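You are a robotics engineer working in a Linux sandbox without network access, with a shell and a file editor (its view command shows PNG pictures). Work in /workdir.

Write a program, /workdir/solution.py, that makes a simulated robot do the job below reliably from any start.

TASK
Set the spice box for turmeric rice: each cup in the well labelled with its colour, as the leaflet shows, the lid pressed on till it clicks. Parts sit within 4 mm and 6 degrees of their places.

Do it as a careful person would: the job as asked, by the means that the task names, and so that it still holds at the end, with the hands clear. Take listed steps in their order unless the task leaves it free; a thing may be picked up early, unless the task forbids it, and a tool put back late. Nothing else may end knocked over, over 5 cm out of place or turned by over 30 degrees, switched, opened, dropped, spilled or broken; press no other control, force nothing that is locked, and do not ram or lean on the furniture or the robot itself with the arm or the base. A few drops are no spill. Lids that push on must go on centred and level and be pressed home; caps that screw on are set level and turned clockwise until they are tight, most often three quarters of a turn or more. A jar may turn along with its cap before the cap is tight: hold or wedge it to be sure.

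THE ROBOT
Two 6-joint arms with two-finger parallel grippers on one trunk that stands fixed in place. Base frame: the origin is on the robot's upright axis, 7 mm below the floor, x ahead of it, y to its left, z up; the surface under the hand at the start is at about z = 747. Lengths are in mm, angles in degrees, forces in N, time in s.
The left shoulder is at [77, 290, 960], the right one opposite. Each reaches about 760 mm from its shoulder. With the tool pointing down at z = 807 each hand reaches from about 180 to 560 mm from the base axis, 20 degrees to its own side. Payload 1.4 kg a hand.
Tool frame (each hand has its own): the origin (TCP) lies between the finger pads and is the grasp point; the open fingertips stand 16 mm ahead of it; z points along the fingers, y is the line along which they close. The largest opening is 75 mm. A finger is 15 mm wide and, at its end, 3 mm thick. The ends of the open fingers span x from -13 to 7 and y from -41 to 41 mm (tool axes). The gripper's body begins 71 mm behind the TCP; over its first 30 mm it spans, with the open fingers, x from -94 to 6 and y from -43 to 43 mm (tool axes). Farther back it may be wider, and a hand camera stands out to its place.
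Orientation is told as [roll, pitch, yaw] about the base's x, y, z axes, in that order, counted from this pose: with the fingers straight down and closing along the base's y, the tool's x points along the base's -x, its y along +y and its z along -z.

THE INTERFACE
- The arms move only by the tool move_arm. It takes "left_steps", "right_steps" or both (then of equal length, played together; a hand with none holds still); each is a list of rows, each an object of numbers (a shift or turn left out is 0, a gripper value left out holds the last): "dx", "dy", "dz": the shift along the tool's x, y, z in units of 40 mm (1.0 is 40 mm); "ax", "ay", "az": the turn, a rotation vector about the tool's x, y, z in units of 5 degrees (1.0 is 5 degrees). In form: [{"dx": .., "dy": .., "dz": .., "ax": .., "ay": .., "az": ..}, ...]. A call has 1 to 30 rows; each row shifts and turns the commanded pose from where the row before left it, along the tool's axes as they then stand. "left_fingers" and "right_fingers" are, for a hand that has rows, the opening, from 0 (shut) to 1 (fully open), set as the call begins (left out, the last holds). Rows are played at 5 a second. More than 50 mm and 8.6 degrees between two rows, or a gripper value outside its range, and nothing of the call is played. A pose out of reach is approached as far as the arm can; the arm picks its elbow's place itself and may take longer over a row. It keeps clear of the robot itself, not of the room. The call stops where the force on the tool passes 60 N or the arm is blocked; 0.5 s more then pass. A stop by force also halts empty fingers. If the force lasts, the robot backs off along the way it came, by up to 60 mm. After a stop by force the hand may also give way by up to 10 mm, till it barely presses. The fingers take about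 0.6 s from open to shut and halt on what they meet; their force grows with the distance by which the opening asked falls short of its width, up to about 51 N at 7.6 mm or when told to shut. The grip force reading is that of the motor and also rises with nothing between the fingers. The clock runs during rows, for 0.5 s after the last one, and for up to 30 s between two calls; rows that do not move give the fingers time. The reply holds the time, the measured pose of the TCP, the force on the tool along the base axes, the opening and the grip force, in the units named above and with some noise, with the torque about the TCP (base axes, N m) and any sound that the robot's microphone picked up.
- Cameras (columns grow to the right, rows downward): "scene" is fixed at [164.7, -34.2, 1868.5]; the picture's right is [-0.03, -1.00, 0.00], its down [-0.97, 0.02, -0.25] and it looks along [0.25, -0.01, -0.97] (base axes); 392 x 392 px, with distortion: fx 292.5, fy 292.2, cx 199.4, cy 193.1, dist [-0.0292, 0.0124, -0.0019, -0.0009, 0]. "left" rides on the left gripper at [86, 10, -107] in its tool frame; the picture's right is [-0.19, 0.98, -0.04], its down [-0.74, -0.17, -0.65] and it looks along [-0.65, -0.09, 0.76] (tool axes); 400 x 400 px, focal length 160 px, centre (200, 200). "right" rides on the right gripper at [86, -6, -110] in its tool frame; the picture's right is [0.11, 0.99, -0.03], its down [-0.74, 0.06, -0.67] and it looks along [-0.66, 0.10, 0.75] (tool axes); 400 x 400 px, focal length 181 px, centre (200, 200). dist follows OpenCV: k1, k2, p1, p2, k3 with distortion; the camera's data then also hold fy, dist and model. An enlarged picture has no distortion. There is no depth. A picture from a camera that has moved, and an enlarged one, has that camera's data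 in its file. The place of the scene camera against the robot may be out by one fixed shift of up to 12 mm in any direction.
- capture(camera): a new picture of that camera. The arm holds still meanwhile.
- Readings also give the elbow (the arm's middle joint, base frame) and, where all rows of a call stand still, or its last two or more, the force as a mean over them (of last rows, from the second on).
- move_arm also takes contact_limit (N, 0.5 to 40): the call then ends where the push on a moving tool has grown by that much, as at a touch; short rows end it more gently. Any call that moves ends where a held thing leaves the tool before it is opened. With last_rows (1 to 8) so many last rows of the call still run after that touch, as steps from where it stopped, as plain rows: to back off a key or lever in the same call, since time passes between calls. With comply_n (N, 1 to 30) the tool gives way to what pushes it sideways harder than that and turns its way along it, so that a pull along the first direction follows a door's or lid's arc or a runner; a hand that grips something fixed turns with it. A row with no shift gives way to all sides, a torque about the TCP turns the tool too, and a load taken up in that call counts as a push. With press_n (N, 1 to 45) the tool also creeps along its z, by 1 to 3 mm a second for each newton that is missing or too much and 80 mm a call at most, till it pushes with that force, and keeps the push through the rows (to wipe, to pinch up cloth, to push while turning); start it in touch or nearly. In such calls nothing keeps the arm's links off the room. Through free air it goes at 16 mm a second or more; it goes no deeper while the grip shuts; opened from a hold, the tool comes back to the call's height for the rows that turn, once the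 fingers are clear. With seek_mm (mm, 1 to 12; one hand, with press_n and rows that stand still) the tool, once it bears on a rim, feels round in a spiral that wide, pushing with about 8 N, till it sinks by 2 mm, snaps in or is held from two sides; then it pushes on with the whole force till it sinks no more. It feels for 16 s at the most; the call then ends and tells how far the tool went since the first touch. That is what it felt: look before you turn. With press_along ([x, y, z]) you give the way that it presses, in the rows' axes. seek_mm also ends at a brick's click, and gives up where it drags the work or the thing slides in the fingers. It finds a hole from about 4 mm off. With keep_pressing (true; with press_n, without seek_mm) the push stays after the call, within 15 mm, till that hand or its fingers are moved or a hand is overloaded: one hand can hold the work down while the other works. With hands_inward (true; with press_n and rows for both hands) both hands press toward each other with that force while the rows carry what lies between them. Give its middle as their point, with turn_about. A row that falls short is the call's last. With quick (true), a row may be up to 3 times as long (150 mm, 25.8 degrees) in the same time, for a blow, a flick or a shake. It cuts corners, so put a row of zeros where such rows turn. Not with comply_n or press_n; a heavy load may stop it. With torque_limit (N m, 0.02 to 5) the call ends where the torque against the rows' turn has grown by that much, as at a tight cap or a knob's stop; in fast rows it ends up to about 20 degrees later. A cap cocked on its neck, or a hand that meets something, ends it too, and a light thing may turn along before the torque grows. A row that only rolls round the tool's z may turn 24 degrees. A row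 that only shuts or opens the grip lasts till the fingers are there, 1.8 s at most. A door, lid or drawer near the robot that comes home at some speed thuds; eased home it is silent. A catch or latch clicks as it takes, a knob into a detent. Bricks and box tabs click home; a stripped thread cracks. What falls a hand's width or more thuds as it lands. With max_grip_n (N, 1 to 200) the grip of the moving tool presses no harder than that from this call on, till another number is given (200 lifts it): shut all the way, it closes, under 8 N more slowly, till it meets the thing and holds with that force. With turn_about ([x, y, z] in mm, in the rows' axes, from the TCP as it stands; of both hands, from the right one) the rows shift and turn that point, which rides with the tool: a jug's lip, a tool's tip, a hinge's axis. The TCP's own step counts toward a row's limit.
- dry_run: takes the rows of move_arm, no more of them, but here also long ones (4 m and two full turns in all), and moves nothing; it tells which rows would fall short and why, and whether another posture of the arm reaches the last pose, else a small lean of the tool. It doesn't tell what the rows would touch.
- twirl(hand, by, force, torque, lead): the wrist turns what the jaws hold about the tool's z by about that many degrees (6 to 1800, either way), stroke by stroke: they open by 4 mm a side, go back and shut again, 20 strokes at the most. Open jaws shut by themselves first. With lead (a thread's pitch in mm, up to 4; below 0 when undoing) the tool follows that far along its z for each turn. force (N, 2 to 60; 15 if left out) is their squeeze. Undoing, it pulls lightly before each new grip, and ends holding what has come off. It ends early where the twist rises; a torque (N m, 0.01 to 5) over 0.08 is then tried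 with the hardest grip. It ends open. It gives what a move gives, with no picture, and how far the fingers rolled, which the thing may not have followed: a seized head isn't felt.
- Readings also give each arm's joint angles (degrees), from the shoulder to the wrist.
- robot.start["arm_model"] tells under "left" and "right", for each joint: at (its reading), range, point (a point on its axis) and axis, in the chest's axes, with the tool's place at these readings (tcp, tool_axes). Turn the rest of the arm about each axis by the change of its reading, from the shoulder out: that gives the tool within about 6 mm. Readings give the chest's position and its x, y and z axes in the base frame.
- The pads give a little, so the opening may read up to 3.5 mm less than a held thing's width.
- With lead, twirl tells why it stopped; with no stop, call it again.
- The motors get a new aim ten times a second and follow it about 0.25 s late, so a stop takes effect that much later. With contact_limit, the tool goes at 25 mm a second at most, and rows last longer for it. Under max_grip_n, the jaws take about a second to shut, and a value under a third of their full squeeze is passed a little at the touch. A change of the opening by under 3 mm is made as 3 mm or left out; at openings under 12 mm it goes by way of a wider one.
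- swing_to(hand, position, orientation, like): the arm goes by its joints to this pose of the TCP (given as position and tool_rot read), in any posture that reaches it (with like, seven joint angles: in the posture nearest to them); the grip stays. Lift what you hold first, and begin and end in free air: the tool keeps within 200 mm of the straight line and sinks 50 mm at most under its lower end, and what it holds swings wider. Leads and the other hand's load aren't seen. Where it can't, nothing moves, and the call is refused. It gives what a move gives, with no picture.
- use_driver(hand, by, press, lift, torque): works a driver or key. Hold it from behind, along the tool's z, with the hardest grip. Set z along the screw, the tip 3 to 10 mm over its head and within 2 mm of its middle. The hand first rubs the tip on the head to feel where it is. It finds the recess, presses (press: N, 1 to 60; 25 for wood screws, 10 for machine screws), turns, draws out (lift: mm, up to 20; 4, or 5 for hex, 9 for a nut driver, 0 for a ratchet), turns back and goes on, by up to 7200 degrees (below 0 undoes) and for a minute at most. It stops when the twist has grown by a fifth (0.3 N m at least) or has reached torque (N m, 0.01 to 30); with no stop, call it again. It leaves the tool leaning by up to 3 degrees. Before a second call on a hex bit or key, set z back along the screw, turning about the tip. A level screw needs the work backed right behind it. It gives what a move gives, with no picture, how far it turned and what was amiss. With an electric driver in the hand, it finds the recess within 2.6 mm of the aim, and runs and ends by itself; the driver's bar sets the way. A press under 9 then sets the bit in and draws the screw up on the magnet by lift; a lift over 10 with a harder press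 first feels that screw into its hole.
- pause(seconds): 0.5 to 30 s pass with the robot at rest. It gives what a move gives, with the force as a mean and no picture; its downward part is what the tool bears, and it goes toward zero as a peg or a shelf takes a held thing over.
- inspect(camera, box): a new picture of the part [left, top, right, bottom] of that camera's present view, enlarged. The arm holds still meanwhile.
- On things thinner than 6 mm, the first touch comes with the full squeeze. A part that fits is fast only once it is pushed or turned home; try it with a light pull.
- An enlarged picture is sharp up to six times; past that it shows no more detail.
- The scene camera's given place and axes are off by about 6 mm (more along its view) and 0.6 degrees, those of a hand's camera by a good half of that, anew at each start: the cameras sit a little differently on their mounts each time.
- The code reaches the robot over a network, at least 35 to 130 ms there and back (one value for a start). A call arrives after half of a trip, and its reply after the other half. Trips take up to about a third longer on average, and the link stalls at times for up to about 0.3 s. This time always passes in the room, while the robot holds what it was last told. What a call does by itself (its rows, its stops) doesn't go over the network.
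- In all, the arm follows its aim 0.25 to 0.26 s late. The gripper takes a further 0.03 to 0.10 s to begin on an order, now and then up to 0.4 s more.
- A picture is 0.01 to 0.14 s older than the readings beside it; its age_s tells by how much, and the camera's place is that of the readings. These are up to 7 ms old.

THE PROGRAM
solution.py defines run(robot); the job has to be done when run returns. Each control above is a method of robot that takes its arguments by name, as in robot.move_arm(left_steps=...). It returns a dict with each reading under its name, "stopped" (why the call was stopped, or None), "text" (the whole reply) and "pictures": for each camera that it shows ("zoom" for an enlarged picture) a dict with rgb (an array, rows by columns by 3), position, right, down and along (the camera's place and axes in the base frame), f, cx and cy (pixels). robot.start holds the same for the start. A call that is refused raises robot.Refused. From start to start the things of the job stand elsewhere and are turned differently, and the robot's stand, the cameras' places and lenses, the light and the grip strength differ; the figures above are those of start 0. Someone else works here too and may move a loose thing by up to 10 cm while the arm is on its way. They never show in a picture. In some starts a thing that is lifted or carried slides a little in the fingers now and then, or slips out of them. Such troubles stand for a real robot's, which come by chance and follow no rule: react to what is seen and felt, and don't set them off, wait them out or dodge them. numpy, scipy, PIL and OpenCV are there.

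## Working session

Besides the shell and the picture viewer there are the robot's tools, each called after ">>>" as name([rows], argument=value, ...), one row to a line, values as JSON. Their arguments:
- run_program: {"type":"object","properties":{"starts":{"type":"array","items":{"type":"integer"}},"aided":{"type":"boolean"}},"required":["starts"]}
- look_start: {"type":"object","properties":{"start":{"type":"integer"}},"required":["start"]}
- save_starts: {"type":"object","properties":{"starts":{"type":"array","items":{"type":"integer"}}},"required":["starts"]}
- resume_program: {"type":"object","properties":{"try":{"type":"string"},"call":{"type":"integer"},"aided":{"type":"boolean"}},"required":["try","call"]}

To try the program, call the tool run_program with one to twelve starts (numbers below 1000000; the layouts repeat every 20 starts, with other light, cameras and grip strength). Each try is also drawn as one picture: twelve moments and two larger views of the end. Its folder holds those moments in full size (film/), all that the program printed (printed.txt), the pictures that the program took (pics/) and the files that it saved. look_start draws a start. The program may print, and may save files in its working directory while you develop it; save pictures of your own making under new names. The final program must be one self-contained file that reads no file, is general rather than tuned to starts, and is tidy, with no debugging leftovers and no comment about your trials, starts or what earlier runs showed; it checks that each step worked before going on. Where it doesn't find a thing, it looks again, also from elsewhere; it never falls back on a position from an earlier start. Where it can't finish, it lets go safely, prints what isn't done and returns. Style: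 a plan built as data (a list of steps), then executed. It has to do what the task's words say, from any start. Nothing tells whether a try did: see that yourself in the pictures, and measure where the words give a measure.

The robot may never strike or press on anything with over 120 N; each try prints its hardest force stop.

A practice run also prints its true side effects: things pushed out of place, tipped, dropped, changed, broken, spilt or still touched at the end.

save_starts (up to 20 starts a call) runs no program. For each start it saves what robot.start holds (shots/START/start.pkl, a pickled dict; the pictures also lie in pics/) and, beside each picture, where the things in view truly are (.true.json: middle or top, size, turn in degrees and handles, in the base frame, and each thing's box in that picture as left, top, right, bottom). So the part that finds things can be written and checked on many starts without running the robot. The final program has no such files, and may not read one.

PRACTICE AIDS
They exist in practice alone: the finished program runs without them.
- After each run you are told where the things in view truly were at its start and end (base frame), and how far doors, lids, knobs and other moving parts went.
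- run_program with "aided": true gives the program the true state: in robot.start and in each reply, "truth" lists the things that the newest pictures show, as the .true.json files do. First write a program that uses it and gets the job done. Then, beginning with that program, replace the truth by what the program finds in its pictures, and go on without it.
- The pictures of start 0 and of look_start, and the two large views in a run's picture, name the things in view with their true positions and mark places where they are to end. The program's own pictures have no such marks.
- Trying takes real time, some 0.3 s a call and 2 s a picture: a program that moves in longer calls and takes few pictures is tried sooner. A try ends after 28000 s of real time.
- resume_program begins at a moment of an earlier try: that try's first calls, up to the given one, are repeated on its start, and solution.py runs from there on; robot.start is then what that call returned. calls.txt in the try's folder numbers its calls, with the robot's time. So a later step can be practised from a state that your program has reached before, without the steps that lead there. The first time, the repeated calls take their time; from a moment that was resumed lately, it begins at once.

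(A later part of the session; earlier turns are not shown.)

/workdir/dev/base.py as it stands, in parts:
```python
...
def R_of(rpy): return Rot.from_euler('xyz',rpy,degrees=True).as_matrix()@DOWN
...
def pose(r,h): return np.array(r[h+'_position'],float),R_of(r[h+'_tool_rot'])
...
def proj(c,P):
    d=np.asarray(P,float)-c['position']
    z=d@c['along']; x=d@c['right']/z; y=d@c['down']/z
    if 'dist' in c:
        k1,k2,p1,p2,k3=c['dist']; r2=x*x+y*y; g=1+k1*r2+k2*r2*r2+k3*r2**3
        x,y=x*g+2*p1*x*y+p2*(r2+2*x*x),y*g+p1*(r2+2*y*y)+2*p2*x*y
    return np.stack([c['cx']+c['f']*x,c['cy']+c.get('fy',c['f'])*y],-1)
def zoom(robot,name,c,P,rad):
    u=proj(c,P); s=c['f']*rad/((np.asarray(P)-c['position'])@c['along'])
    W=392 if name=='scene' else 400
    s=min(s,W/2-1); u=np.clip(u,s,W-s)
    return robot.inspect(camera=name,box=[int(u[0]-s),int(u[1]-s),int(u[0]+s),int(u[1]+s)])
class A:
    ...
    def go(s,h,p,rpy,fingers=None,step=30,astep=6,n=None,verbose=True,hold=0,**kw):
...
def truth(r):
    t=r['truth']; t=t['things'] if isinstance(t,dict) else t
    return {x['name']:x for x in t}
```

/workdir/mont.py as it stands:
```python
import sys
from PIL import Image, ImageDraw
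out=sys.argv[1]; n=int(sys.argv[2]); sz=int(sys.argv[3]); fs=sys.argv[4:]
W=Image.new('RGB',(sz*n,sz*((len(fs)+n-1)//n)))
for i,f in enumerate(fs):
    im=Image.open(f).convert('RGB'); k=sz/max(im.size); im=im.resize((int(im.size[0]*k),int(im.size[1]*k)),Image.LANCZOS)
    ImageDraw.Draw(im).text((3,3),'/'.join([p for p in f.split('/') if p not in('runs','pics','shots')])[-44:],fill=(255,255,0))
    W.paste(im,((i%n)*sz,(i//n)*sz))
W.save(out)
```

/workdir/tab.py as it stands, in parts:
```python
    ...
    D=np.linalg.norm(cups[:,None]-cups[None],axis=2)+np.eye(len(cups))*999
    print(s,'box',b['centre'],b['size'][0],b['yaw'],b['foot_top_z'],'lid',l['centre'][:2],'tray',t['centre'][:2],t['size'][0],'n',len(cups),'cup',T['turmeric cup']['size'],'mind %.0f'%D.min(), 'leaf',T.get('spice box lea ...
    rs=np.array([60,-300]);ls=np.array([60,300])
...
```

View /workdir/pics/m.png

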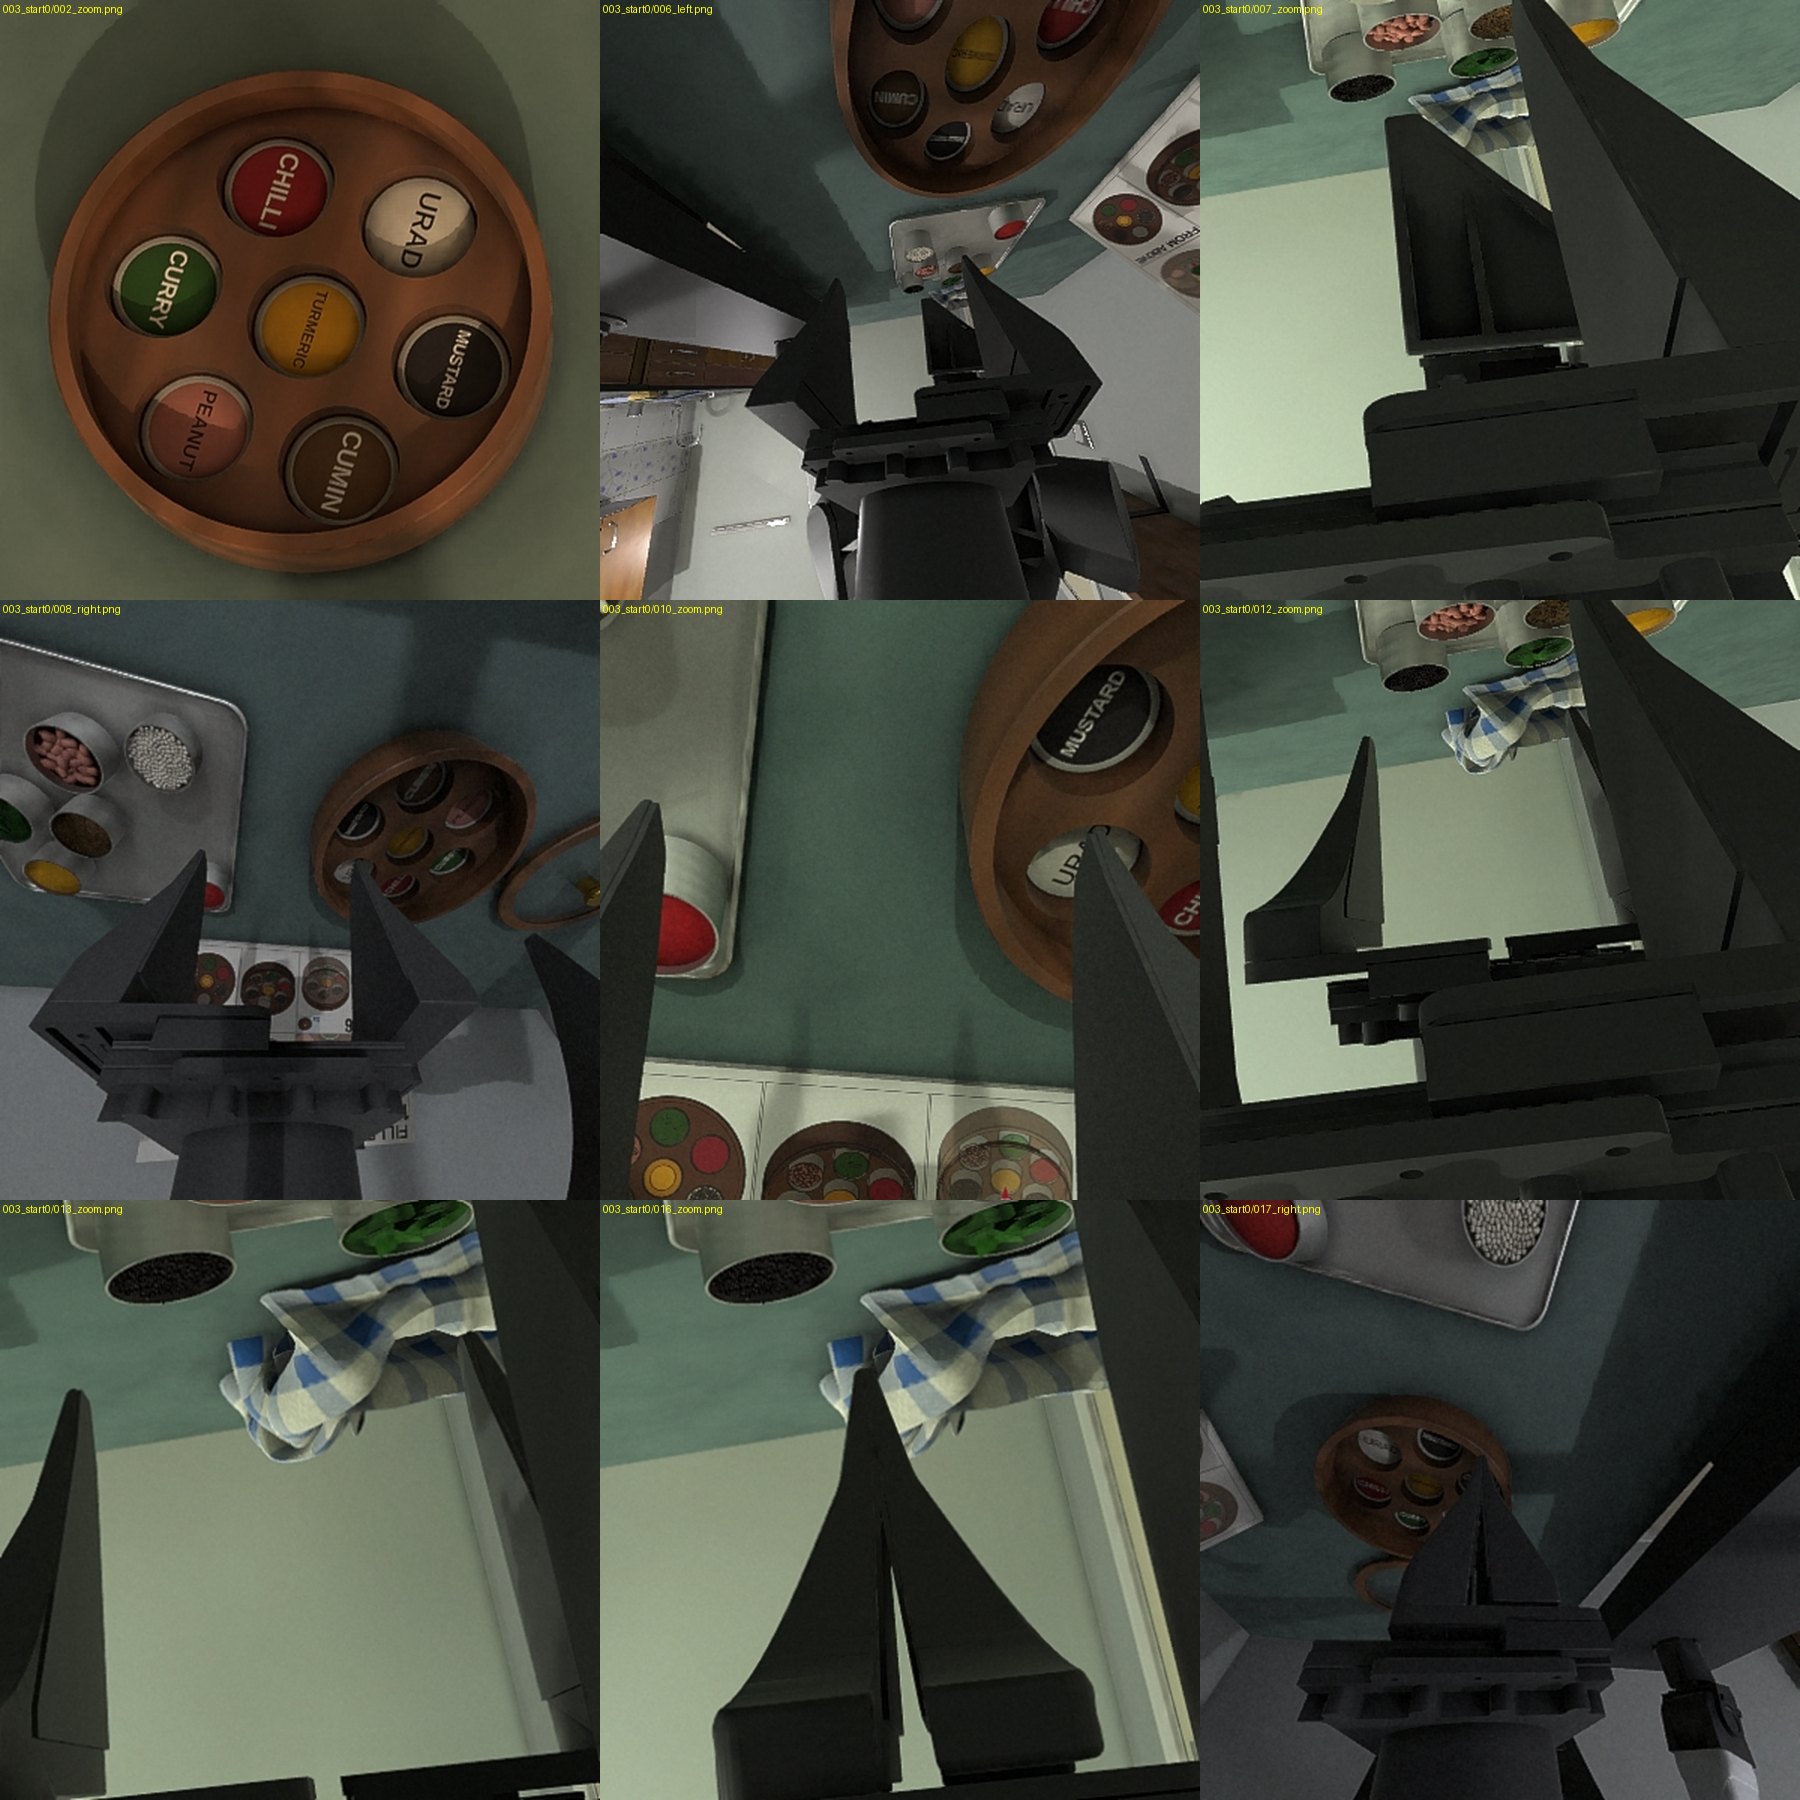

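```bash
cd /workdir; cat > dev/kin0.py <<'E'
import pickle,numpy as np
from base import *
for s in [0,1,7,12]:
  d=pickle.load(open(f'/workdir/shots/{s}/start.pkl','rb'))
  for h in('left','right'):
    m=d['arm_model'][h];P=np.array(m['point']);Ax=np.array(m['axis']);q=m['at'];T=np.array(m['tool_axes']);tcp=np.array(m['tcp'])
    lat=Ax[1];rad=np.cross(lat,[0,0,1])
    u=P[3]-P[1];v=P[4]-P[3]
    z=T[2];x=T[0]
    W=P[6]+z*((P[5]-P[6])@z)
    w=W-P[4]
    a1=np.degrees(np.arctan2(u@rad,u[2]));a2=np.degrees(np.arctan2(v@rad,v[2]));a3=np.degrees(np.arctan2(w@rad,w[2]))%360
    print(h,q,'az %.2f sh %.1f L1 %.1f L2 %.1f L3 %.1f lat %.1f'%(np.degrees(np.arctan2(rad[1],rad[0])),(P[1]-P[0])@rad,np.linalg.norm(u),np.linalg.norm(v),np.linalg.norm(w),(W-P[0])@lat),'tool',(T@(tcp-W)).round(1),'a1-q2 %.2f  a2-a1+q3 %.2f a3-a2-q4 %.2f zlat %.2f'%(a1-q[1],a2-a1+q[3],a3-a2-q[4],np.degrees(np.arcsin(z@lat))))
    p,R=pose(d,h);c=d['pictures'][h]
    print('      cam in tool',(R.T@(c['position']-p)).round(1),(R.T@c['along']).round(2))
E
cd dev; python3 kin0.py
```

```text
left [29.33, 12.54, 0.0, 91.91, 75.58, 89.75, 29.16] az -29.33 sh 20.0 L1 264.0 L2 252.3 L3 74.1 lat -0.0 tool [ 44.1   0.  166.2] a1-q2 0.01  a2-a1+q3 170.04 a3-a2-q4 13.75 zlat -0.25
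      cam in tool [  85.3    9.6 -108.1] [-0.65 -0.09  0.75]
right [-34.62, 4.94, 0.0, 94.69, 79.91, 90.73, -34.27] az -34.62 sh 20.0 L1 264.0 L2 252.2 L3 74.0 lat 0.1 tool [ 44.   -0.  166.3] a1-q2 -0.00  a2-a1+q3 175.62 a3-a2-q4 13.78 zlat -0.73
      cam in tool [  86.7   -6.2 -109.9] [-0.66  0.09  0.74]
left [45.15, 19.42, 0.0, 82.98, 77.24, 90.33, 44.56] az -45.15 sh 20.0 L1 264.0 L2 252.3 L3 74.0 lat 0.0 tool [ 44.   -0.  166.3] a1-q2 -0.01  a2-a1+q3 152.20 a3-a2-q4 13.80 zlat 0.33
      cam in tool [  82.5   12.9 -105.7] [-0.57 -0.09  0.81]
right [-40.77, 4.66, 0.0, 101.4, 73.42, 90.64, -40.57] az -40.77 sh 20.0 L1 264.0 L2 252.2 L3 74.0 lat 0.0 tool [ 44.    0.  166.4] a1-q2 0.01  a2-a1+q3 189.03 a3-a2-q4 13.73 zlat -0.64
      cam in tool [  86.7  -11.7 -106.4] [-0.67  0.09  0.74]
left [40.55, 10.12, 0.0, 84.97, 84.73, 89.63, 40.42] az -40.55 sh 20.0 L1 264.0 L2 252.3 L3 73.9 lat -0.0 tool [ 44.    0.  166.4] a1-q2 -0.00  a2-a1+q3 156.19 a3-a2-q4 13.76 zlat -0.36
      cam in tool [  88.    14.3 -111.4] [-0.66 -0.08  0.75]
right [19.03, 17.61, 0.0, 87.61, 74.88, 89.72, 18.99] az 19.03 sh 20.0 L1 264.0 L2 252.3 L3 74.0 lat -0.0 tool [ 44.1  -0.  166.3] a1-q2 0.01  a2-a1+q3 161.45 a3-a2-q4 13.74 zlat 0.28
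      cam in tool [  83.2   -7.5 -108. ] [-0.58  0.08  0.81]
left [6.15, 0.29, 0.0, 109.52, 70.13, 89.86, 6.12] az -6.15 sh 20.0 L1 264.0 L2 252.3 L3 74.0 lat -0.0 tool [ 44.    0.  166.2] a1-q2 -0.01  a2-a1+q3 205.29 a3-a2-q4 13.76 zlat -0.14
      cam in tool [  84.     9.8 -110.8] [-0.56 -0.    0.83]
right [-19.57, 6.33, 0.0, 103.3, 69.94, 90.74, -19.36] az -19.57 sh 20.1 L1 264.0 L2 252.2 L3 74.0 lat 0.0 tool [ 4.400e+01 -1.000e-01  1.663e+02] a1-q2 -0.01  a2-a1+q3 192.85 a3-a2-q4 13.77 zlat -0.74
      cam in tool [  87.6  -11.1 -107.6] [-0.53  0.1   0.84]
```

```bash
cd /workdir/dev; cat > kin1.py <<'E'
from base import *
def ik(p,R):
    W=p-166.3*R[:,2]-44*R[:,0]
    az=np.arctan2(W[1],W[0]);rad=np.array([np.cos(az),np.sin(az),0]);lat=np.array([-rad[1],rad[0],0]);up=np.array([0,0,1.])
    z=R[:,2];q5=np.arcsin(z@lat);a3=np.arctan2(z@rad,z[2])%(2*np.pi)
    d=np.sin(a3)*rad+np.cos(a3)*up
    n=np.cos(a3)*rad-np.sin(a3)*up   # tool x at q6=0
    q6=np.arctan2(np.cross(n,R[:,0])@z,n@R[:,0])
    J=W-74*d; r=J@rad-20;h=J[2]-960;D=np.hypot(r,h)
    c=(D*D-264**2-252.3**2)/(2*264*252.3)
    if abs(c)>1: return None
    e=np.arccos(c);a1=np.arctan2(r,h)-np.arctan2(252.3*np.sin(e),264+252.3*np.cos(e))
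    q=np.degrees([az,a1,e,a3-a1-e,q5,q6]);q[2]+=13.77;q[3]-=13.77
    return q,D
print('yaw ',*['%4d'%y for y in range(0,181,10)])
for a in range(-40,51,5):
    row=[]
    for yaw in range(0,181,10):
        best=0
        for r in range(300,760,2):
            ok=True
            for z in (775,850):
                s=ik(np.array([r,0,z],float),R_of([0,-a,yaw]))
                ok&= s is not None and s[1]<510 and abs(s[0][3])<86 and abs(s[0][5])<115
            if ok: best=r
        row.append(best)
    print('%4d'%a,*['%4d'%y for y in row],' cam h %.0f'%(107*np.cos(np.radians(a))-86*np.sin(np.radians(a))))
E
python3 kin1.py
```

```text
yaw     0   10   20   30   40   50   60   70   80   90  100  110  120  130  140  150  160  170  180
 -40    0    0    0    0    0  316  348  390  438  488  524  562  600  380    0    0    0    0    0  cam h 137
 -35    0    0    0    0  318  342  372  410  452  494  526  560  592  374    0    0    0    0    0  cam h 137
 -30  304  308  314  326  344  366  396  428  464  498  526  556  586  362    0    0    0    0    0  cam h 136
 -25  334  336  344  354  370  390  416  444  474  500  526  552  578  344    0    0    0    0    0  cam h 133
 -20  364  366  372  382  396  412  434  456  482  504  526  548  570  318    0    0    0    0    0  cam h 130
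 -15  394  394  400  408  420  434  450  470  488  506  524  544  562    0    0    0    0    0    0  cam h 126
 -10  422  422  426  434  442  452  466  480  494  508  522  538  552    0    0    0    0    0    0  cam h 120
  -5  448  450  452  456  462  470  478  488  498  510  520  532  542    0    0    0    0    0    0  cam h 114
   0  468  468  470  474  478  482  488  496  502  510  518  526  456    0    0    0    0    0    0  cam h 107
   5  488  488  490  492  494  496  500  502  506  510  514  518  300    0    0    0    0    0    0  cam h 99
  10  510  510  510  510  510  510  510  510  510  510  512  512    0    0    0    0    0    0    0  cam h 90
  15  530  530  530  528  526  524  520  518  514  510  506  500    0    0    0    0    0    0    0  cam h 81
  20  552  552  550  548  542  538  532  524  518  510  502  488    0    0    0    0    0    0    0  cam h 71
  25  574  574  570  566  560  552  542  530  520  508  494    0    0    0    0    0    0    0    0  cam h 61
  30  596  596  592  586  576  564  552  538  522  506  484    0    0    0    0    0    0    0    0  cam h 50
  35  618  616  612  604  592  578  562  544  524  504  472    0    0    0    0    0    0    0    0  cam h 38
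  40  640  638  632  622  610  592  572  548  524  498  456    0    0    0    0    0    0    0    0  cam h 27
  45  660  658  652  640  626  606  582  554  526  490    0    0    0    0    0    0    0    0    0  cam h 15
  50  678  676  670  658  640  618  592  560  524  478    0    0    0    0    0    0    0    0    0  cam h 3
```

View /workdir/runs/003_start0/film.png

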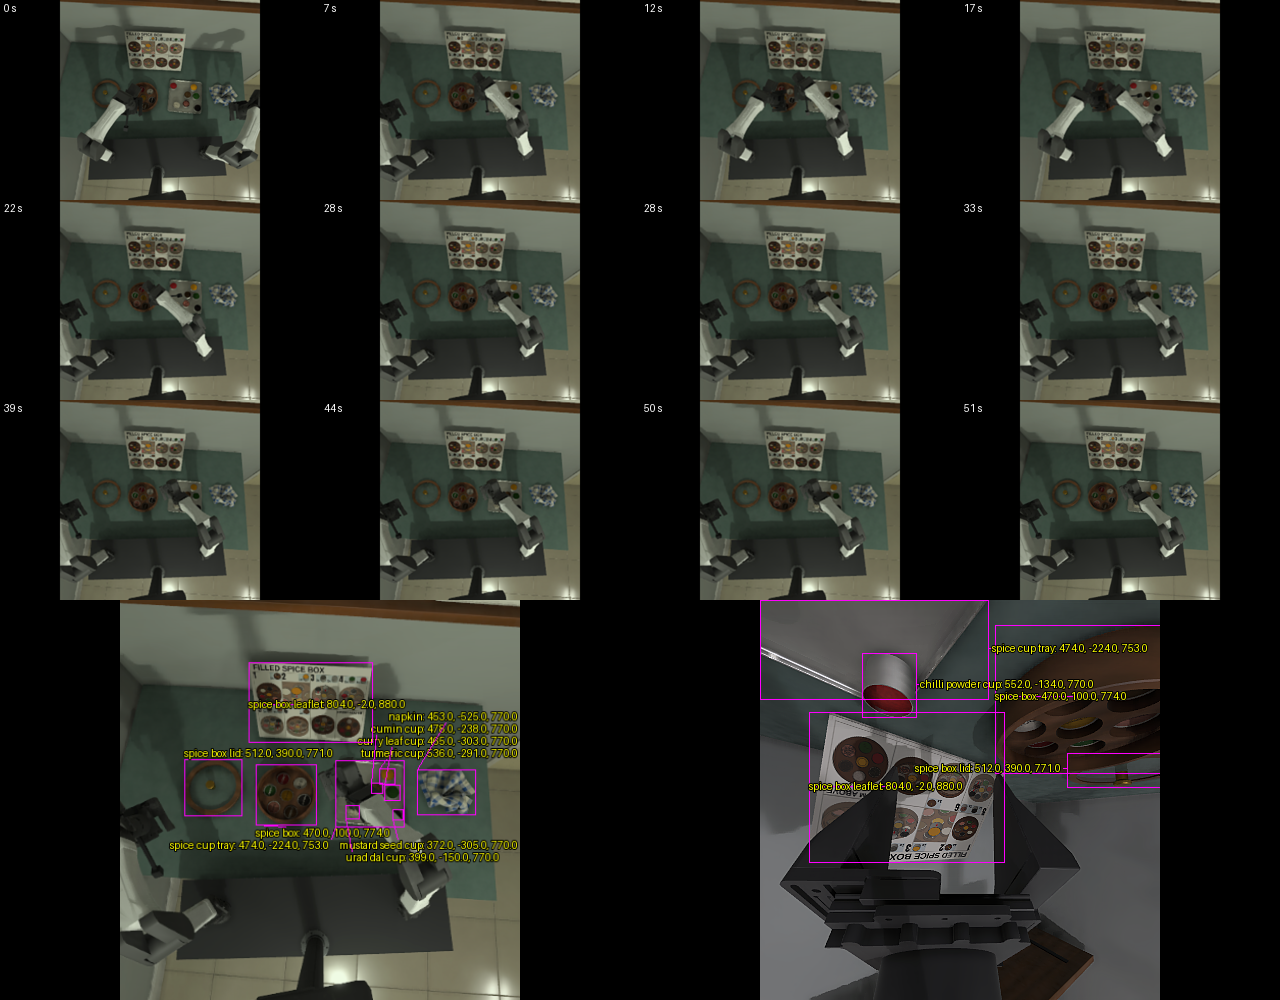

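```bash
cd /workdir; cat > dev/e2.py <<'E'
def run(robot):
    a=A(robot); T=truth(robot.start)
    a.go('left',[224,415,980],[0,0,35]); a.go('right',[224,-415,980],[0,0,-35])
    r=robot.capture(camera='scene'); sc=r['pictures']['scene']; T.update(truth(r))
    T.update(truth(a.r))
    out={'T':T,'scene':sc}
    for n,rad in [('spice box',135),('spice box lid',135),('spice cup tray',185),('spice box leaflet',270)]:
        if n in T:
            out[n]=zoom(robot,'scene',sc,T[n]['centre'],rad)['pictures']['zoom']
        else: print('missing',n)
    pickle.dump(out,open('data.pkl','wb'))
E
cat dev/base.py dev/e2.py > solution.py
```

```text
(no output)
```

>>> run_program(starts=[20,24,28,29,36,48], aided=true)

```text
start 20: the program ran to its end; ended at 5 s after 6 calls; force stops 0; side effects: none; picture: runs/004_start20/film.png
truly, at the start (base frame, mm): spice box middle [470.0, 100.0, 774.0], turned 162.0 degrees; turmeric cup middle [536.0, -291.0, 770.0], turned -16.0 degrees; mustard seed cup middle [372.0, -305.0, 770.0], turned -117.0 degrees; urad dal cup middle [399.0, -150.0, 770.0], turned 58.0 degrees; chilli powder cup middle [552.0, -134.0, 770.0], turned -146.0 degrees; curry leaf cup middle [465.0, -303.0, 770.0], turned 169.0 degrees; peanut cup middle [408.0, -223.0, 770.0], turned 163.0 degrees; cumin cup middle [478.0, -238.0, 770.0], turned 161.0 degrees; spice box lid middle [512.0, 390.0, 771.0], turned 80.0 degrees; napkin middle [453.0, -525.0, 770.0], its own corners [[456.0, -507.0, 748.0], [431.0, -623.0, 755.0], [466.0, -644.0, 748.0], [543.0, -418.0, 748.0]], 30% lying open; spice cup tray middle [474.0, -224.0, 753.0], turned -97.0 degrees
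truly, at the end (base frame, mm): spice box middle [470.0, 100.0, 774.0], turned 162.0 degrees; turmeric cup middle [536.0, -291.0, 770.0], turned -16.0 degrees; mustard seed cup middle [372.0, -305.0, 770.0], turned -117.0 degrees; urad dal cup middle [399.0, -150.0, 770.0], turned 58.0 degrees; chilli powder cup middle [552.0, -134.0, 770.0], turned -146.0 degrees; curry leaf cup middle [465.0, -303.0, 770.0], turned 169.0 degrees; peanut cup middle [408.0, -223.0, 770.0], turned 163.0 degrees; cumin cup middle [478.0, -238.0, 770.0], turned 161.0 degrees; spice box lid middle [512.0, 390.0, 771.0], turned 80.0 degrees; napkin middle [453.0, -525.0, 770.0], its own corners [[456.0, -507.0, 748.0], [431.0, -623.0, 755.0], [466.0, -644.0, 748.0], [543.0, -418.0, 748.0]], 30% lying open; spice cup tray middle [474.0, -224.0, 753.0], turned -97.0 degrees
t 2.6 left cmd [224. 415. 980.] [ 0  0 35] err [-0.7 -1.4 -1.2] [ 0.2 -0.2  0.1] F [-2.9, -3.1, -1.8] w 74.9 q [-34.7, -6.6, 0.0, 111.0, 75.4, 90.2, 0.4] None real 1.5
t 4.3 right cmd [ 224. -415.  980.] [  0   0 -35] err [ 1.5 -0.3  0.7] [-0.2  0.2  0.6] F [3.6, -2.7, 2.7] w 74.9 q [-34.6, -5.7, 0.0, 109.9, 76.0, 90.2, -0.2] None real 1.0
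missing spice box leaflet

start 24: the program ran to its end; ended at 4 s after 5 calls; force stops 0; side effects: none; picture: runs/004_start24/film.png
truly, at the start (base frame, mm): spice box middle [416.0, 198.0, 768.0], turned 143.0 degrees; turmeric cup middle [552.0, -116.0, 764.0], turned -22.0 degrees; mustard seed cup middle [474.0, -2.0, 764.0], turned 53.0 degrees; urad dal cup middle [640.0, -185.0, 764.0], turned -136.0 degrees; chilli powder cup middle [614.0, 17.0, 764.0], turned 8.0 degrees; curry leaf cup middle [488.0, -168.0, 764.0], turned -125.0 degrees; peanut cup middle [491.0, -93.0, 764.0], turned -89.0 degrees; cumin cup middle [553.0, -183.0, 764.0], turned -5.0 degrees; spice box lid middle [382.0, 533.0, 765.0], turned -54.0 degrees; napkin middle [631.0, -369.0, 766.0], its own corners [[628.0, -351.0, 744.0], [644.0, -469.0, 752.0], [683.0, -476.0, 744.0], [678.0, -238.0, 744.0]], 30% lying open
truly, at the end (base frame, mm): spice box middle [416.0, 198.0, 768.0], turned 143.0 degrees; turmeric cup middle [552.0, -116.0, 764.0], turned -22.0 degrees; mustard seed cup middle [474.0, -2.0, 764.0], turned 53.0 degrees; urad dal cup middle [640.0, -185.0, 764.0], turned -136.0 degrees; chilli powder cup middle [614.0, 17.0, 764.0], turned 8.0 degrees; curry leaf cup middle [488.0, -168.0, 764.0], turned -125.0 degrees; peanut cup middle [491.0, -93.0, 764.0], turned -89.0 degrees; cumin cup middle [553.0, -183.0, 764.0], turned -5.0 degrees; spice box lid middle [382.0, 533.0, 765.0], turned -54.0 degrees
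t 1.8 left cmd [224. 415. 980.] [ 0  0 35] err [ 2.1  1.8 -0.6] [0.2 0.1 0. ] F [-0.1, -2.2, -1.6] w 75.0 q [-34.9, -5.4, 0.0, 109.9, 75.6, 90.2, 0.0] None real 1.1
t 3.6 right cmd [ 224. -415.  980.] [  0   0 -35] err [ 2.2 -1.9  0.5] [-0.2 -0.1  0.4] F [4.3, -1.7, 2.5] w 75.0 q [-34.9, -5.5, 0.0, 109.8, 75.7, 90.2, -0.3] None real 1.1
missing spice cup tray
missing spice box leaflet

start 28: the program ran to its end; ended at 5 s after 6 calls; force stops 0; side effects: none; picture: runs/004_start28/film.png
truly, at the start (base frame, mm): spice box middle [625.0, 33.0, 766.0], turned -119.0 degrees; turmeric cup middle [467.0, -231.0, 763.0], turned -133.0 degrees; mustard seed cup middle [419.0, -293.0, 763.0], turned 154.0 degrees; urad dal cup middle [661.0, -235.0, 763.0], turned -2.0 degrees; chilli powder cup middle [571.0, -347.0, 763.0], turned 2.0 degrees; curry leaf cup middle [502.0, -335.0, 763.0], turned 152.0 degrees; peanut cup middle [516.0, -166.0, 763.0], turned -30.0 degrees; cumin cup middle [551.0, -243.0, 763.0], turned -45.0 degrees; spice box lid middle [598.0, 344.0, 763.0], turned 39.0 degrees; napkin middle [456.0, -531.0, 763.0], its own corners [[462.0, -513.0, 741.0], [421.0, -625.0, 749.0], [453.0, -650.0, 741.0], [559.0, -437.0, 741.0]], 30% lying open; spice cup tray middle [550.0, -260.0, 747.0], turned -117.0 degrees
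truly, at the end (base frame, mm): spice box middle [625.0, 33.0, 766.0], turned -119.0 degrees; turmeric cup middle [467.0, -231.0, 763.0], turned -133.0 degrees; mustard seed cup middle [419.0, -293.0, 763.0], turned 154.0 degrees; urad dal cup middle [661.0, -235.0, 763.0], turned -2.0 degrees; chilli powder cup middle [571.0, -347.0, 763.0], turned 2.0 degrees; curry leaf cup middle [502.0, -335.0, 763.0], turned 152.0 degrees; peanut cup middle [516.0, -166.0, 763.0], turned -30.0 degrees; cumin cup middle [551.0, -243.0, 763.0], turned -45.0 degrees; spice box lid middle [598.0, 344.0, 763.0], turned 39.0 degrees; napkin middle [456.0, -531.0, 763.0], its own corners [[462.0, -513.0, 741.0], [421.0, -625.0, 749.0], [453.0, -650.0, 741.0], [559.0, -437.0, 741.0]], 30% lying open; spice cup tray middle [550.0, -260.0, 747.0], turned -117.0 degrees
t 2.7 left cmd [224. 415. 980.] [ 0  0 35] err [-1.1 -1.4 -0.3] [ 0.2  0.3 -0.2] F [-1.3, -1.7, -1.1] w 75.0 q [-34.8, -6.1, 0.0, 110.5, 75.9, 90.2, 0.0] None real 1.5
t 4.5 right cmd [ 224. -415.  980.] [  0   0 -35] err [ 0.4 -3.1 -0.6] [-0.2  0.1  0.1] F [3.8, -2.4, 2.1] w 75.0 q [-35.4, -5.6, 0.0, 110.0, 75.6, 90.2, -0.5] None real 1.0
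missing spice box leaflet

start 29: the program ran to its end; ended at 5 s after 6 calls; force stops 0; side effects: none; picture: runs/004_start29/film.png
truly, at the start (base frame, mm): spice box middle [514.0, 54.0, 773.0], turned -109.0 degrees; turmeric cup middle [542.0, -288.0, 769.0], turned 85.0 degrees; mustard seed cup middle [473.0, -307.0, 769.0], turned 117.0 degrees; urad dal cup middle [463.0, -205.0, 769.0], turned -20.0 degrees; chilli powder cup middle [475.0, -390.0, 769.0], turned -177.0 degrees; curry leaf cup middle [640.0, -192.0, 769.0], turned -24.0 degrees; peanut cup middle [577.0, -360.0, 769.0], turned -15.0 degrees; cumin cup middle [651.0, -357.0, 769.0], turned -76.0 degrees; spice box lid middle [595.0, 390.0, 770.0], turned -26.0 degrees; napkin middle [514.0, -554.0, 771.0], its own corners [[518.0, -536.0, 748.0], [492.0, -652.0, 756.0], [527.0, -672.0, 748.0], [604.0, -447.0, 748.0]], 30% lying open; spice cup tray middle [561.0, -291.0, 753.0], turned -90.0 degrees
truly, at the end (base frame, mm): spice box middle [514.0, 54.0, 773.0], turned -109.0 degrees; turmeric cup middle [542.0, -288.0, 769.0], turned 85.0 degrees; mustard seed cup middle [473.0, -307.0, 769.0], turned 117.0 degrees; urad dal cup middle [463.0, -205.0, 769.0], turned -20.0 degrees; chilli powder cup middle [475.0, -390.0, 769.0], turned -177.0 degrees; curry leaf cup middle [640.0, -192.0, 769.0], turned -24.0 degrees; peanut cup middle [577.0, -360.0, 769.0], turned -15.0 degrees; cumin cup middle [651.0, -357.0, 769.0], turned -76.0 degrees; spice box lid middle [595.0, 390.0, 770.0], turned -26.0 degrees; napkin middle [514.0, -554.0, 771.0], its own corners [[518.0, -536.0, 748.0], [492.0, -652.0, 756.0], [527.0, -672.0, 748.0], [604.0, -447.0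, 748.0]], 30% lying open; spice cup tray middle [561.0, -291.0, 753.0], turned -90.0 degrees
t 3.0 left cmd [224. 415. 980.] [ 0  0 35] err [-0.8  0.8  0.3] [0.1 0.  0.1] F [-3.2, -3.4, -3.7] w 75.0 q [-35.2, -6.1, 0.0, 110.3, 75.8, 90.1, -0.1] None real 1.7
t 4.7 right cmd [ 224. -415.  980.] [  0   0 -35] err [ 0.9 -1.4 -1.3] [-0.1 -0.4  0. ] F [4.2, -3.0, 2.7] w 75.0 q [-35.1, -6.1, 0.0, 110.5, 75.1, 90.1, -0.1] None real 1.0
missing spice box leaflet

start 36: the program ran to its end; ended at 5 s after 6 calls; force stops 0; side effects: none; picture: runs/004_start36/film.png
truly, at the start (base frame, mm): spice box middle [537.0, 84.0, 758.0], turned -93.0 degrees; turmeric cup middle [619.0, -145.0, 754.0], turned 58.0 degrees; mustard seed cup middle [542.0, -293.0, 754.0], turned 39.0 degrees; urad dal cup middle [446.0, -236.0, 754.0], turned 26.0 degrees; chilli powder cup middle [542.0, -213.0, 754.0], turned -147.0 degrees; curry leaf cup middle [451.0, -301.0, 754.0], turned -148.0 degrees; peanut cup middle [622.0, -301.0, 754.0], turned 88.0 degrees; cumin cup middle [469.0, -137.0, 754.0], turned -137.0 degrees; spice box lid middle [490.0, 465.0, 755.0], turned 121.0 degrees; napkin middle [522.0, -496.0, 755.0], its own corners [[522.0, -477.0, 733.0], [516.0, -596.0, 741.0], [553.0, -611.0, 733.0], [592.0, -376.0, 733.0]], 30% lying open
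truly, at the end (base frame, mm): spice box middle [537.0, 84.0, 758.0], turned -93.0 degrees; turmeric cup middle [619.0, -145.0, 754.0], turned 58.0 degrees; mustard seed cup middle [542.0, -293.0, 754.0], turned 39.0 degrees; urad dal cup middle [446.0, -236.0, 754.0], turned 26.0 degrees; chilli powder cup middle [542.0, -213.0, 754.0], turned -147.0 degrees; curry leaf cup middle [451.0, -301.0, 754.0], turned -148.0 degrees; peanut cup middle [622.0, -301.0, 754.0], turned 88.0 degrees; cumin cup middle [469.0, -137.0, 754.0], turned -137.0 degrees; spice box lid middle [490.0, 465.0, 755.0], turned 121.0 degrees; napkin middle [522.0, -496.0, 755.0], its own corners [[522.0, -477.0, 733.0], [516.0, -596.0, 741.0], [553.0, -611.0, 733.0], [592.0, -376.0, 733.0]], 30% lying open; spice cup tray middle [547.0, -236.0, 739.0], turned -89.0 degrees
t 2.8 left cmd [224. 415. 980.] [ 0  0 35] err [-1.3 -1.5  1.6] [ 0.2  0.1 -0.2] F [-0.1, -1.4, -1.2] w 75.0 q [-34.7, -6.4, 0.0, 110.2, 76.3, 90.2, 0.1] None real 1.5
t 4.5 right cmd [ 224. -415.  980.] [  0   0 -35] err [-2.  -2.2  1. ] [0.  0.2 0.4] F [2.7, -3.1, 2.9] w 75.0 q [-35.7, -5.9, 0.0, 110.0, 76.1, 90.0, -1.1] None real 1.0
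missing spice box leaflet

start 48: the program ran to its end; ended at 6 s after 6 calls; force stops 0; side effects: none; picture: runs/004_start48/film.png
truly, at the start (base frame, mm): spice box middle [625.0, 33.0, 766.0], turned -119.0 degrees; turmeric cup middle [467.0, -231.0, 763.0], turned -133.0 degrees; mustard seed cup middle [419.0, -293.0, 763.0], turned 154.0 degrees; urad dal cup middle [661.0, -235.0, 763.0], turned -2.0 degrees; chilli powder cup middle [571.0, -347.0, 763.0], turned 2.0 degrees; curry leaf cup middle [502.0, -335.0, 763.0], turned 152.0 degrees; peanut cup middle [516.0, -166.0, 763.0], turned -30.0 degrees; cumin cup middle [551.0, -243.0, 763.0], turned -45.0 degrees; spice box lid middle [598.0, 344.0, 763.0], turned 39.0 degrees; napkin middle [456.0, -531.0, 763.0], its own corners [[462.0, -513.0, 741.0], [421.0, -625.0, 749.0], [453.0, -650.0, 741.0], [559.0, -437.0, 741.0]], 30% lying open; spice cup tray middle [550.0, -260.0, 747.0], turned -117.0 degrees
truly, at the end (base frame, mm): spice box middle [625.0, 33.0, 766.0], turned -119.0 degrees; turmeric cup middle [467.0, -231.0, 763.0], turned -133.0 degrees; mustard seed cup middle [419.0, -293.0, 763.0], turned 154.0 degrees; urad dal cup middle [661.0, -235.0, 763.0], turned -2.0 degrees; chilli powder cup middle [571.0, -347.0, 763.0], turned 2.0 degrees; curry leaf cup middle [502.0, -335.0, 763.0], turned 152.0 degrees; peanut cup middle [516.0, -166.0, 763.0], turned -30.0 degrees; cumin cup middle [551.0, -243.0, 763.0], turned -45.0 degrees; spice box lid middle [598.0, 344.0, 763.0], turned 39.0 degrees; napkin middle [456.0, -531.0, 763.0], its own corners [[462.0, -513.0, 741.0], [421.0, -625.0, 749.0], [453.0, -650.0, 741.0], [559.0, -437.0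, 741.0]], 30% lying open; spice cup tray middle [550.0, -260.0, 747.0], turned -117.0 degrees
t 3.0 left cmd [224. 415. 980.] [ 0  0 35] err [-0.5 -0.7 -0.8] [0.2 0.1 0. ] F [-3.9, -2.5, -4.1] w 74.9 q [-34.8, -6.2, 0.0, 110.6, 75.6, 90.2, 0.2] None real 1.6
t 4.9 right cmd [ 224. -415.  980.] [  0   0 -35] err [ 1.6 -2.5 -0.1] [-0.1  0.   0.3] F [1.1, -2.7, 2.3] w 74.9 q [-35.2, -5.5, 0.0, 109.8, 75.6, 90.1, -0.5] None real 1.0
missing spice box leaflet
```

```bash
cd /workdir; python3 mont.py pics/m.png 4 490 runs/004_start{20,24,29,36}/pics/004_zoom.png runs/004_start{20,24,29,36}/pics/005_zoom.png  runs/004_start{20,28,29,48}/pics/003_scene.png
```

```text
(no output)
```

View /workdir/pics/m.png

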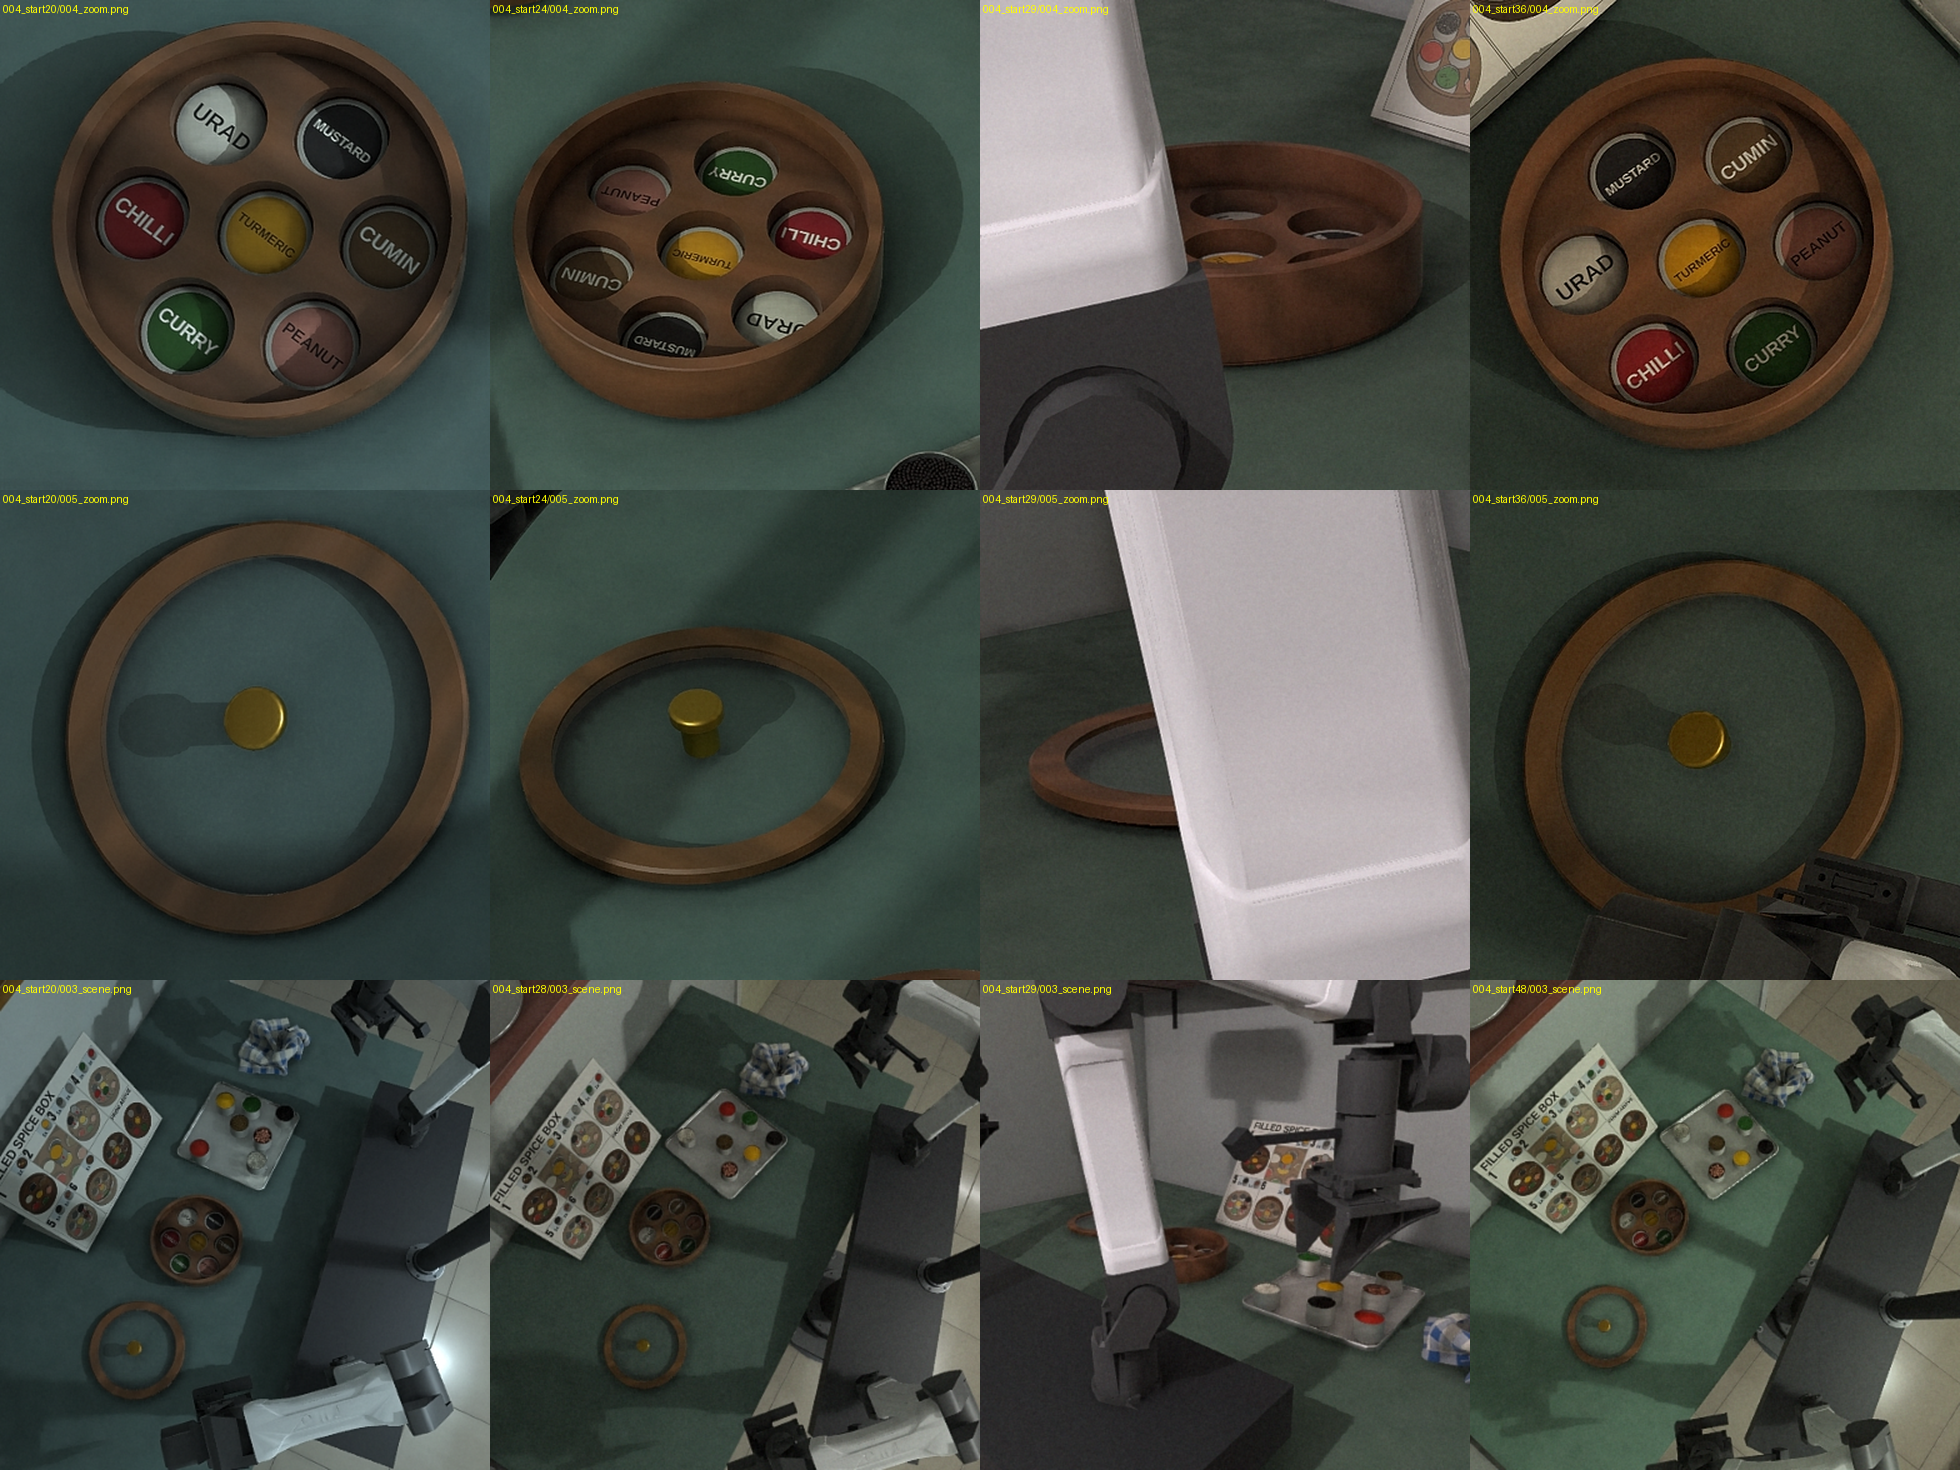

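```bash
cd /workdir/dev; cat > geo.py <<'E'
from base import *
from scipy.optimize import least_squares
from scipy.ndimage import map_coordinates, gaussian_filter
import sys
def circ(c,r,n=90):
    t=np.linspace(0,2*np.pi,n,endpoint=False); return np.asarray(c)+r*np.stack([np.cos(t),np.sin(t),0*t],1)
def back(c,u,z):
    d=c['along']+c['right']*(u[0]-c['cx'])/c['f']+c['down']*(u[1]-c['cy'])/c['f']
    return c['position']+d*(z-c['position'][2])/d[2]
def draw(c,cs,k=2.5):
    im=cv2.resize(c['rgb'],None,fx=k,fy=k,interpolation=cv2.INTER_CUBIC); im=(255*(im/255.)**.6).astype(np.uint8)
    for P in cs:
        for u in proj(c,P): cv2.circle(im,(int(round(u[0]*k-.5)),int(round(u[1]*k-.5))),1,(0,255,255),-1)
    return im
def edges(c,P,w):
    u=proj(c,P); t=np.roll(u,-1,0)-np.roll(u,1,0); n=np.stack([t[:,1],-t[:,0]],1); n/=np.linalg.norm(n,axis=1)[:,None]
    s=np.arange(-w,w+.01,.25); q=u[:,None]+n[:,None]*s[None,:,None]-.5
    L=np.log(gaussian_filter(c['rgb'].astype(float),(.7,.7,0))+8)
    v=np.stack([map_coordinates(L[...,i],[q[...,1],q[...,0]],order=3) for i in range(3)],-1)
    g=np.linalg.norm(np.gradient(v,axis=1),axis=2)*4; j=g.argmax(1); ok=(j>0)&(j<len(s)-1)&(g.max(1)>.05)
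    return u+n*s[j][:,None],n,ok
if __name__=='__main__':
  ims=[]
  for st,cen in [(20,(260,220)),(24,(208,228)),(36,(222,240))]:
    d=pickle.load(open(f'../runs/004_start{st}/data.pkl','rb')); c=d['spice box'];T=d['T']['spice box']
    top=T['foot_top_z'][1]; s=T['size'][0]/224
    p=back(c,np.array(cen)*392/490,top)
    def model(x):
        C=np.array([x[0],x[1],top]);s=x[3]
        o=[circ(C-[0,0,0],112*s),circ(C,x[4]*s)]
        for i in range(7):
            a=np.radians(x[2]+60*i);W=C+(i<6)*x[5]*s*np.array([np.cos(a),np.sin(a),0])
            o+=[circ(W-[0,0,x[6]*s],x[7]*s,40),circ(W-[0,0,x[8]*s],x[9]*s,40)]
        return o
    x=np.array([p[0],p[1],T['yaw']+30,s,104,69,30,27,45,22.5])
    for w in [6,5,4,3,2,2,1.5,1.5]:
        E=[edges(c,P,w) for P in model(x)]
        f=lambda x:np.concatenate([(((proj(c,P)-e)*n).sum(1))[ok] for P,(e,n,ok) in zip(model(x),E)])
        x=least_squares(f,x,loss='cauchy',f_scale=w/5).x
    print(T,x.round(2),np.median(abs(f(x))))
    ims.append(draw(c,model(x)))
  cv2.imwrite('../pics/m.png',np.hstack(ims[:2])[...,::-1])
E
python3 geo.py
```

```text
{'name': 'spice box', 'centre': [470.0, 100.0, 774.0], 'size': [224.0, 224.0, 54.0], 'yaw': 162.0, 'tilt': 0, 'foot_top_z': [747.0, 801.0]} [464.47  87.15 192.16   1.   103.95  69.39  35.37  24.06  41.86  22.39] 0.24443540887367393
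{'name': 'spice box', 'centre': [416.0, 198.0, 768.0], 'size': [203.0, 203.0, 49.0], 'yaw': 143.0, 'tilt': 0, 'foot_top_z': [743.0, 793.0]} [396.68 201.47 173.34   0.88 111.99  70.84  35.52  26.21  57.74  23.53] 0.2711873166879598
{'name': 'spice box', 'centre': [537.0, 84.0, 758.0], 'size': [213.0, 213.0, 52.0], 'yaw': -93.0, 'tilt': 0, 'foot_top_z': [732.0, 784.0]} [542.08  92.72 -62.64   0.94 104.32  69.48  36.25  24.2   36.27  24.2 ] 0.26954286558406926
```

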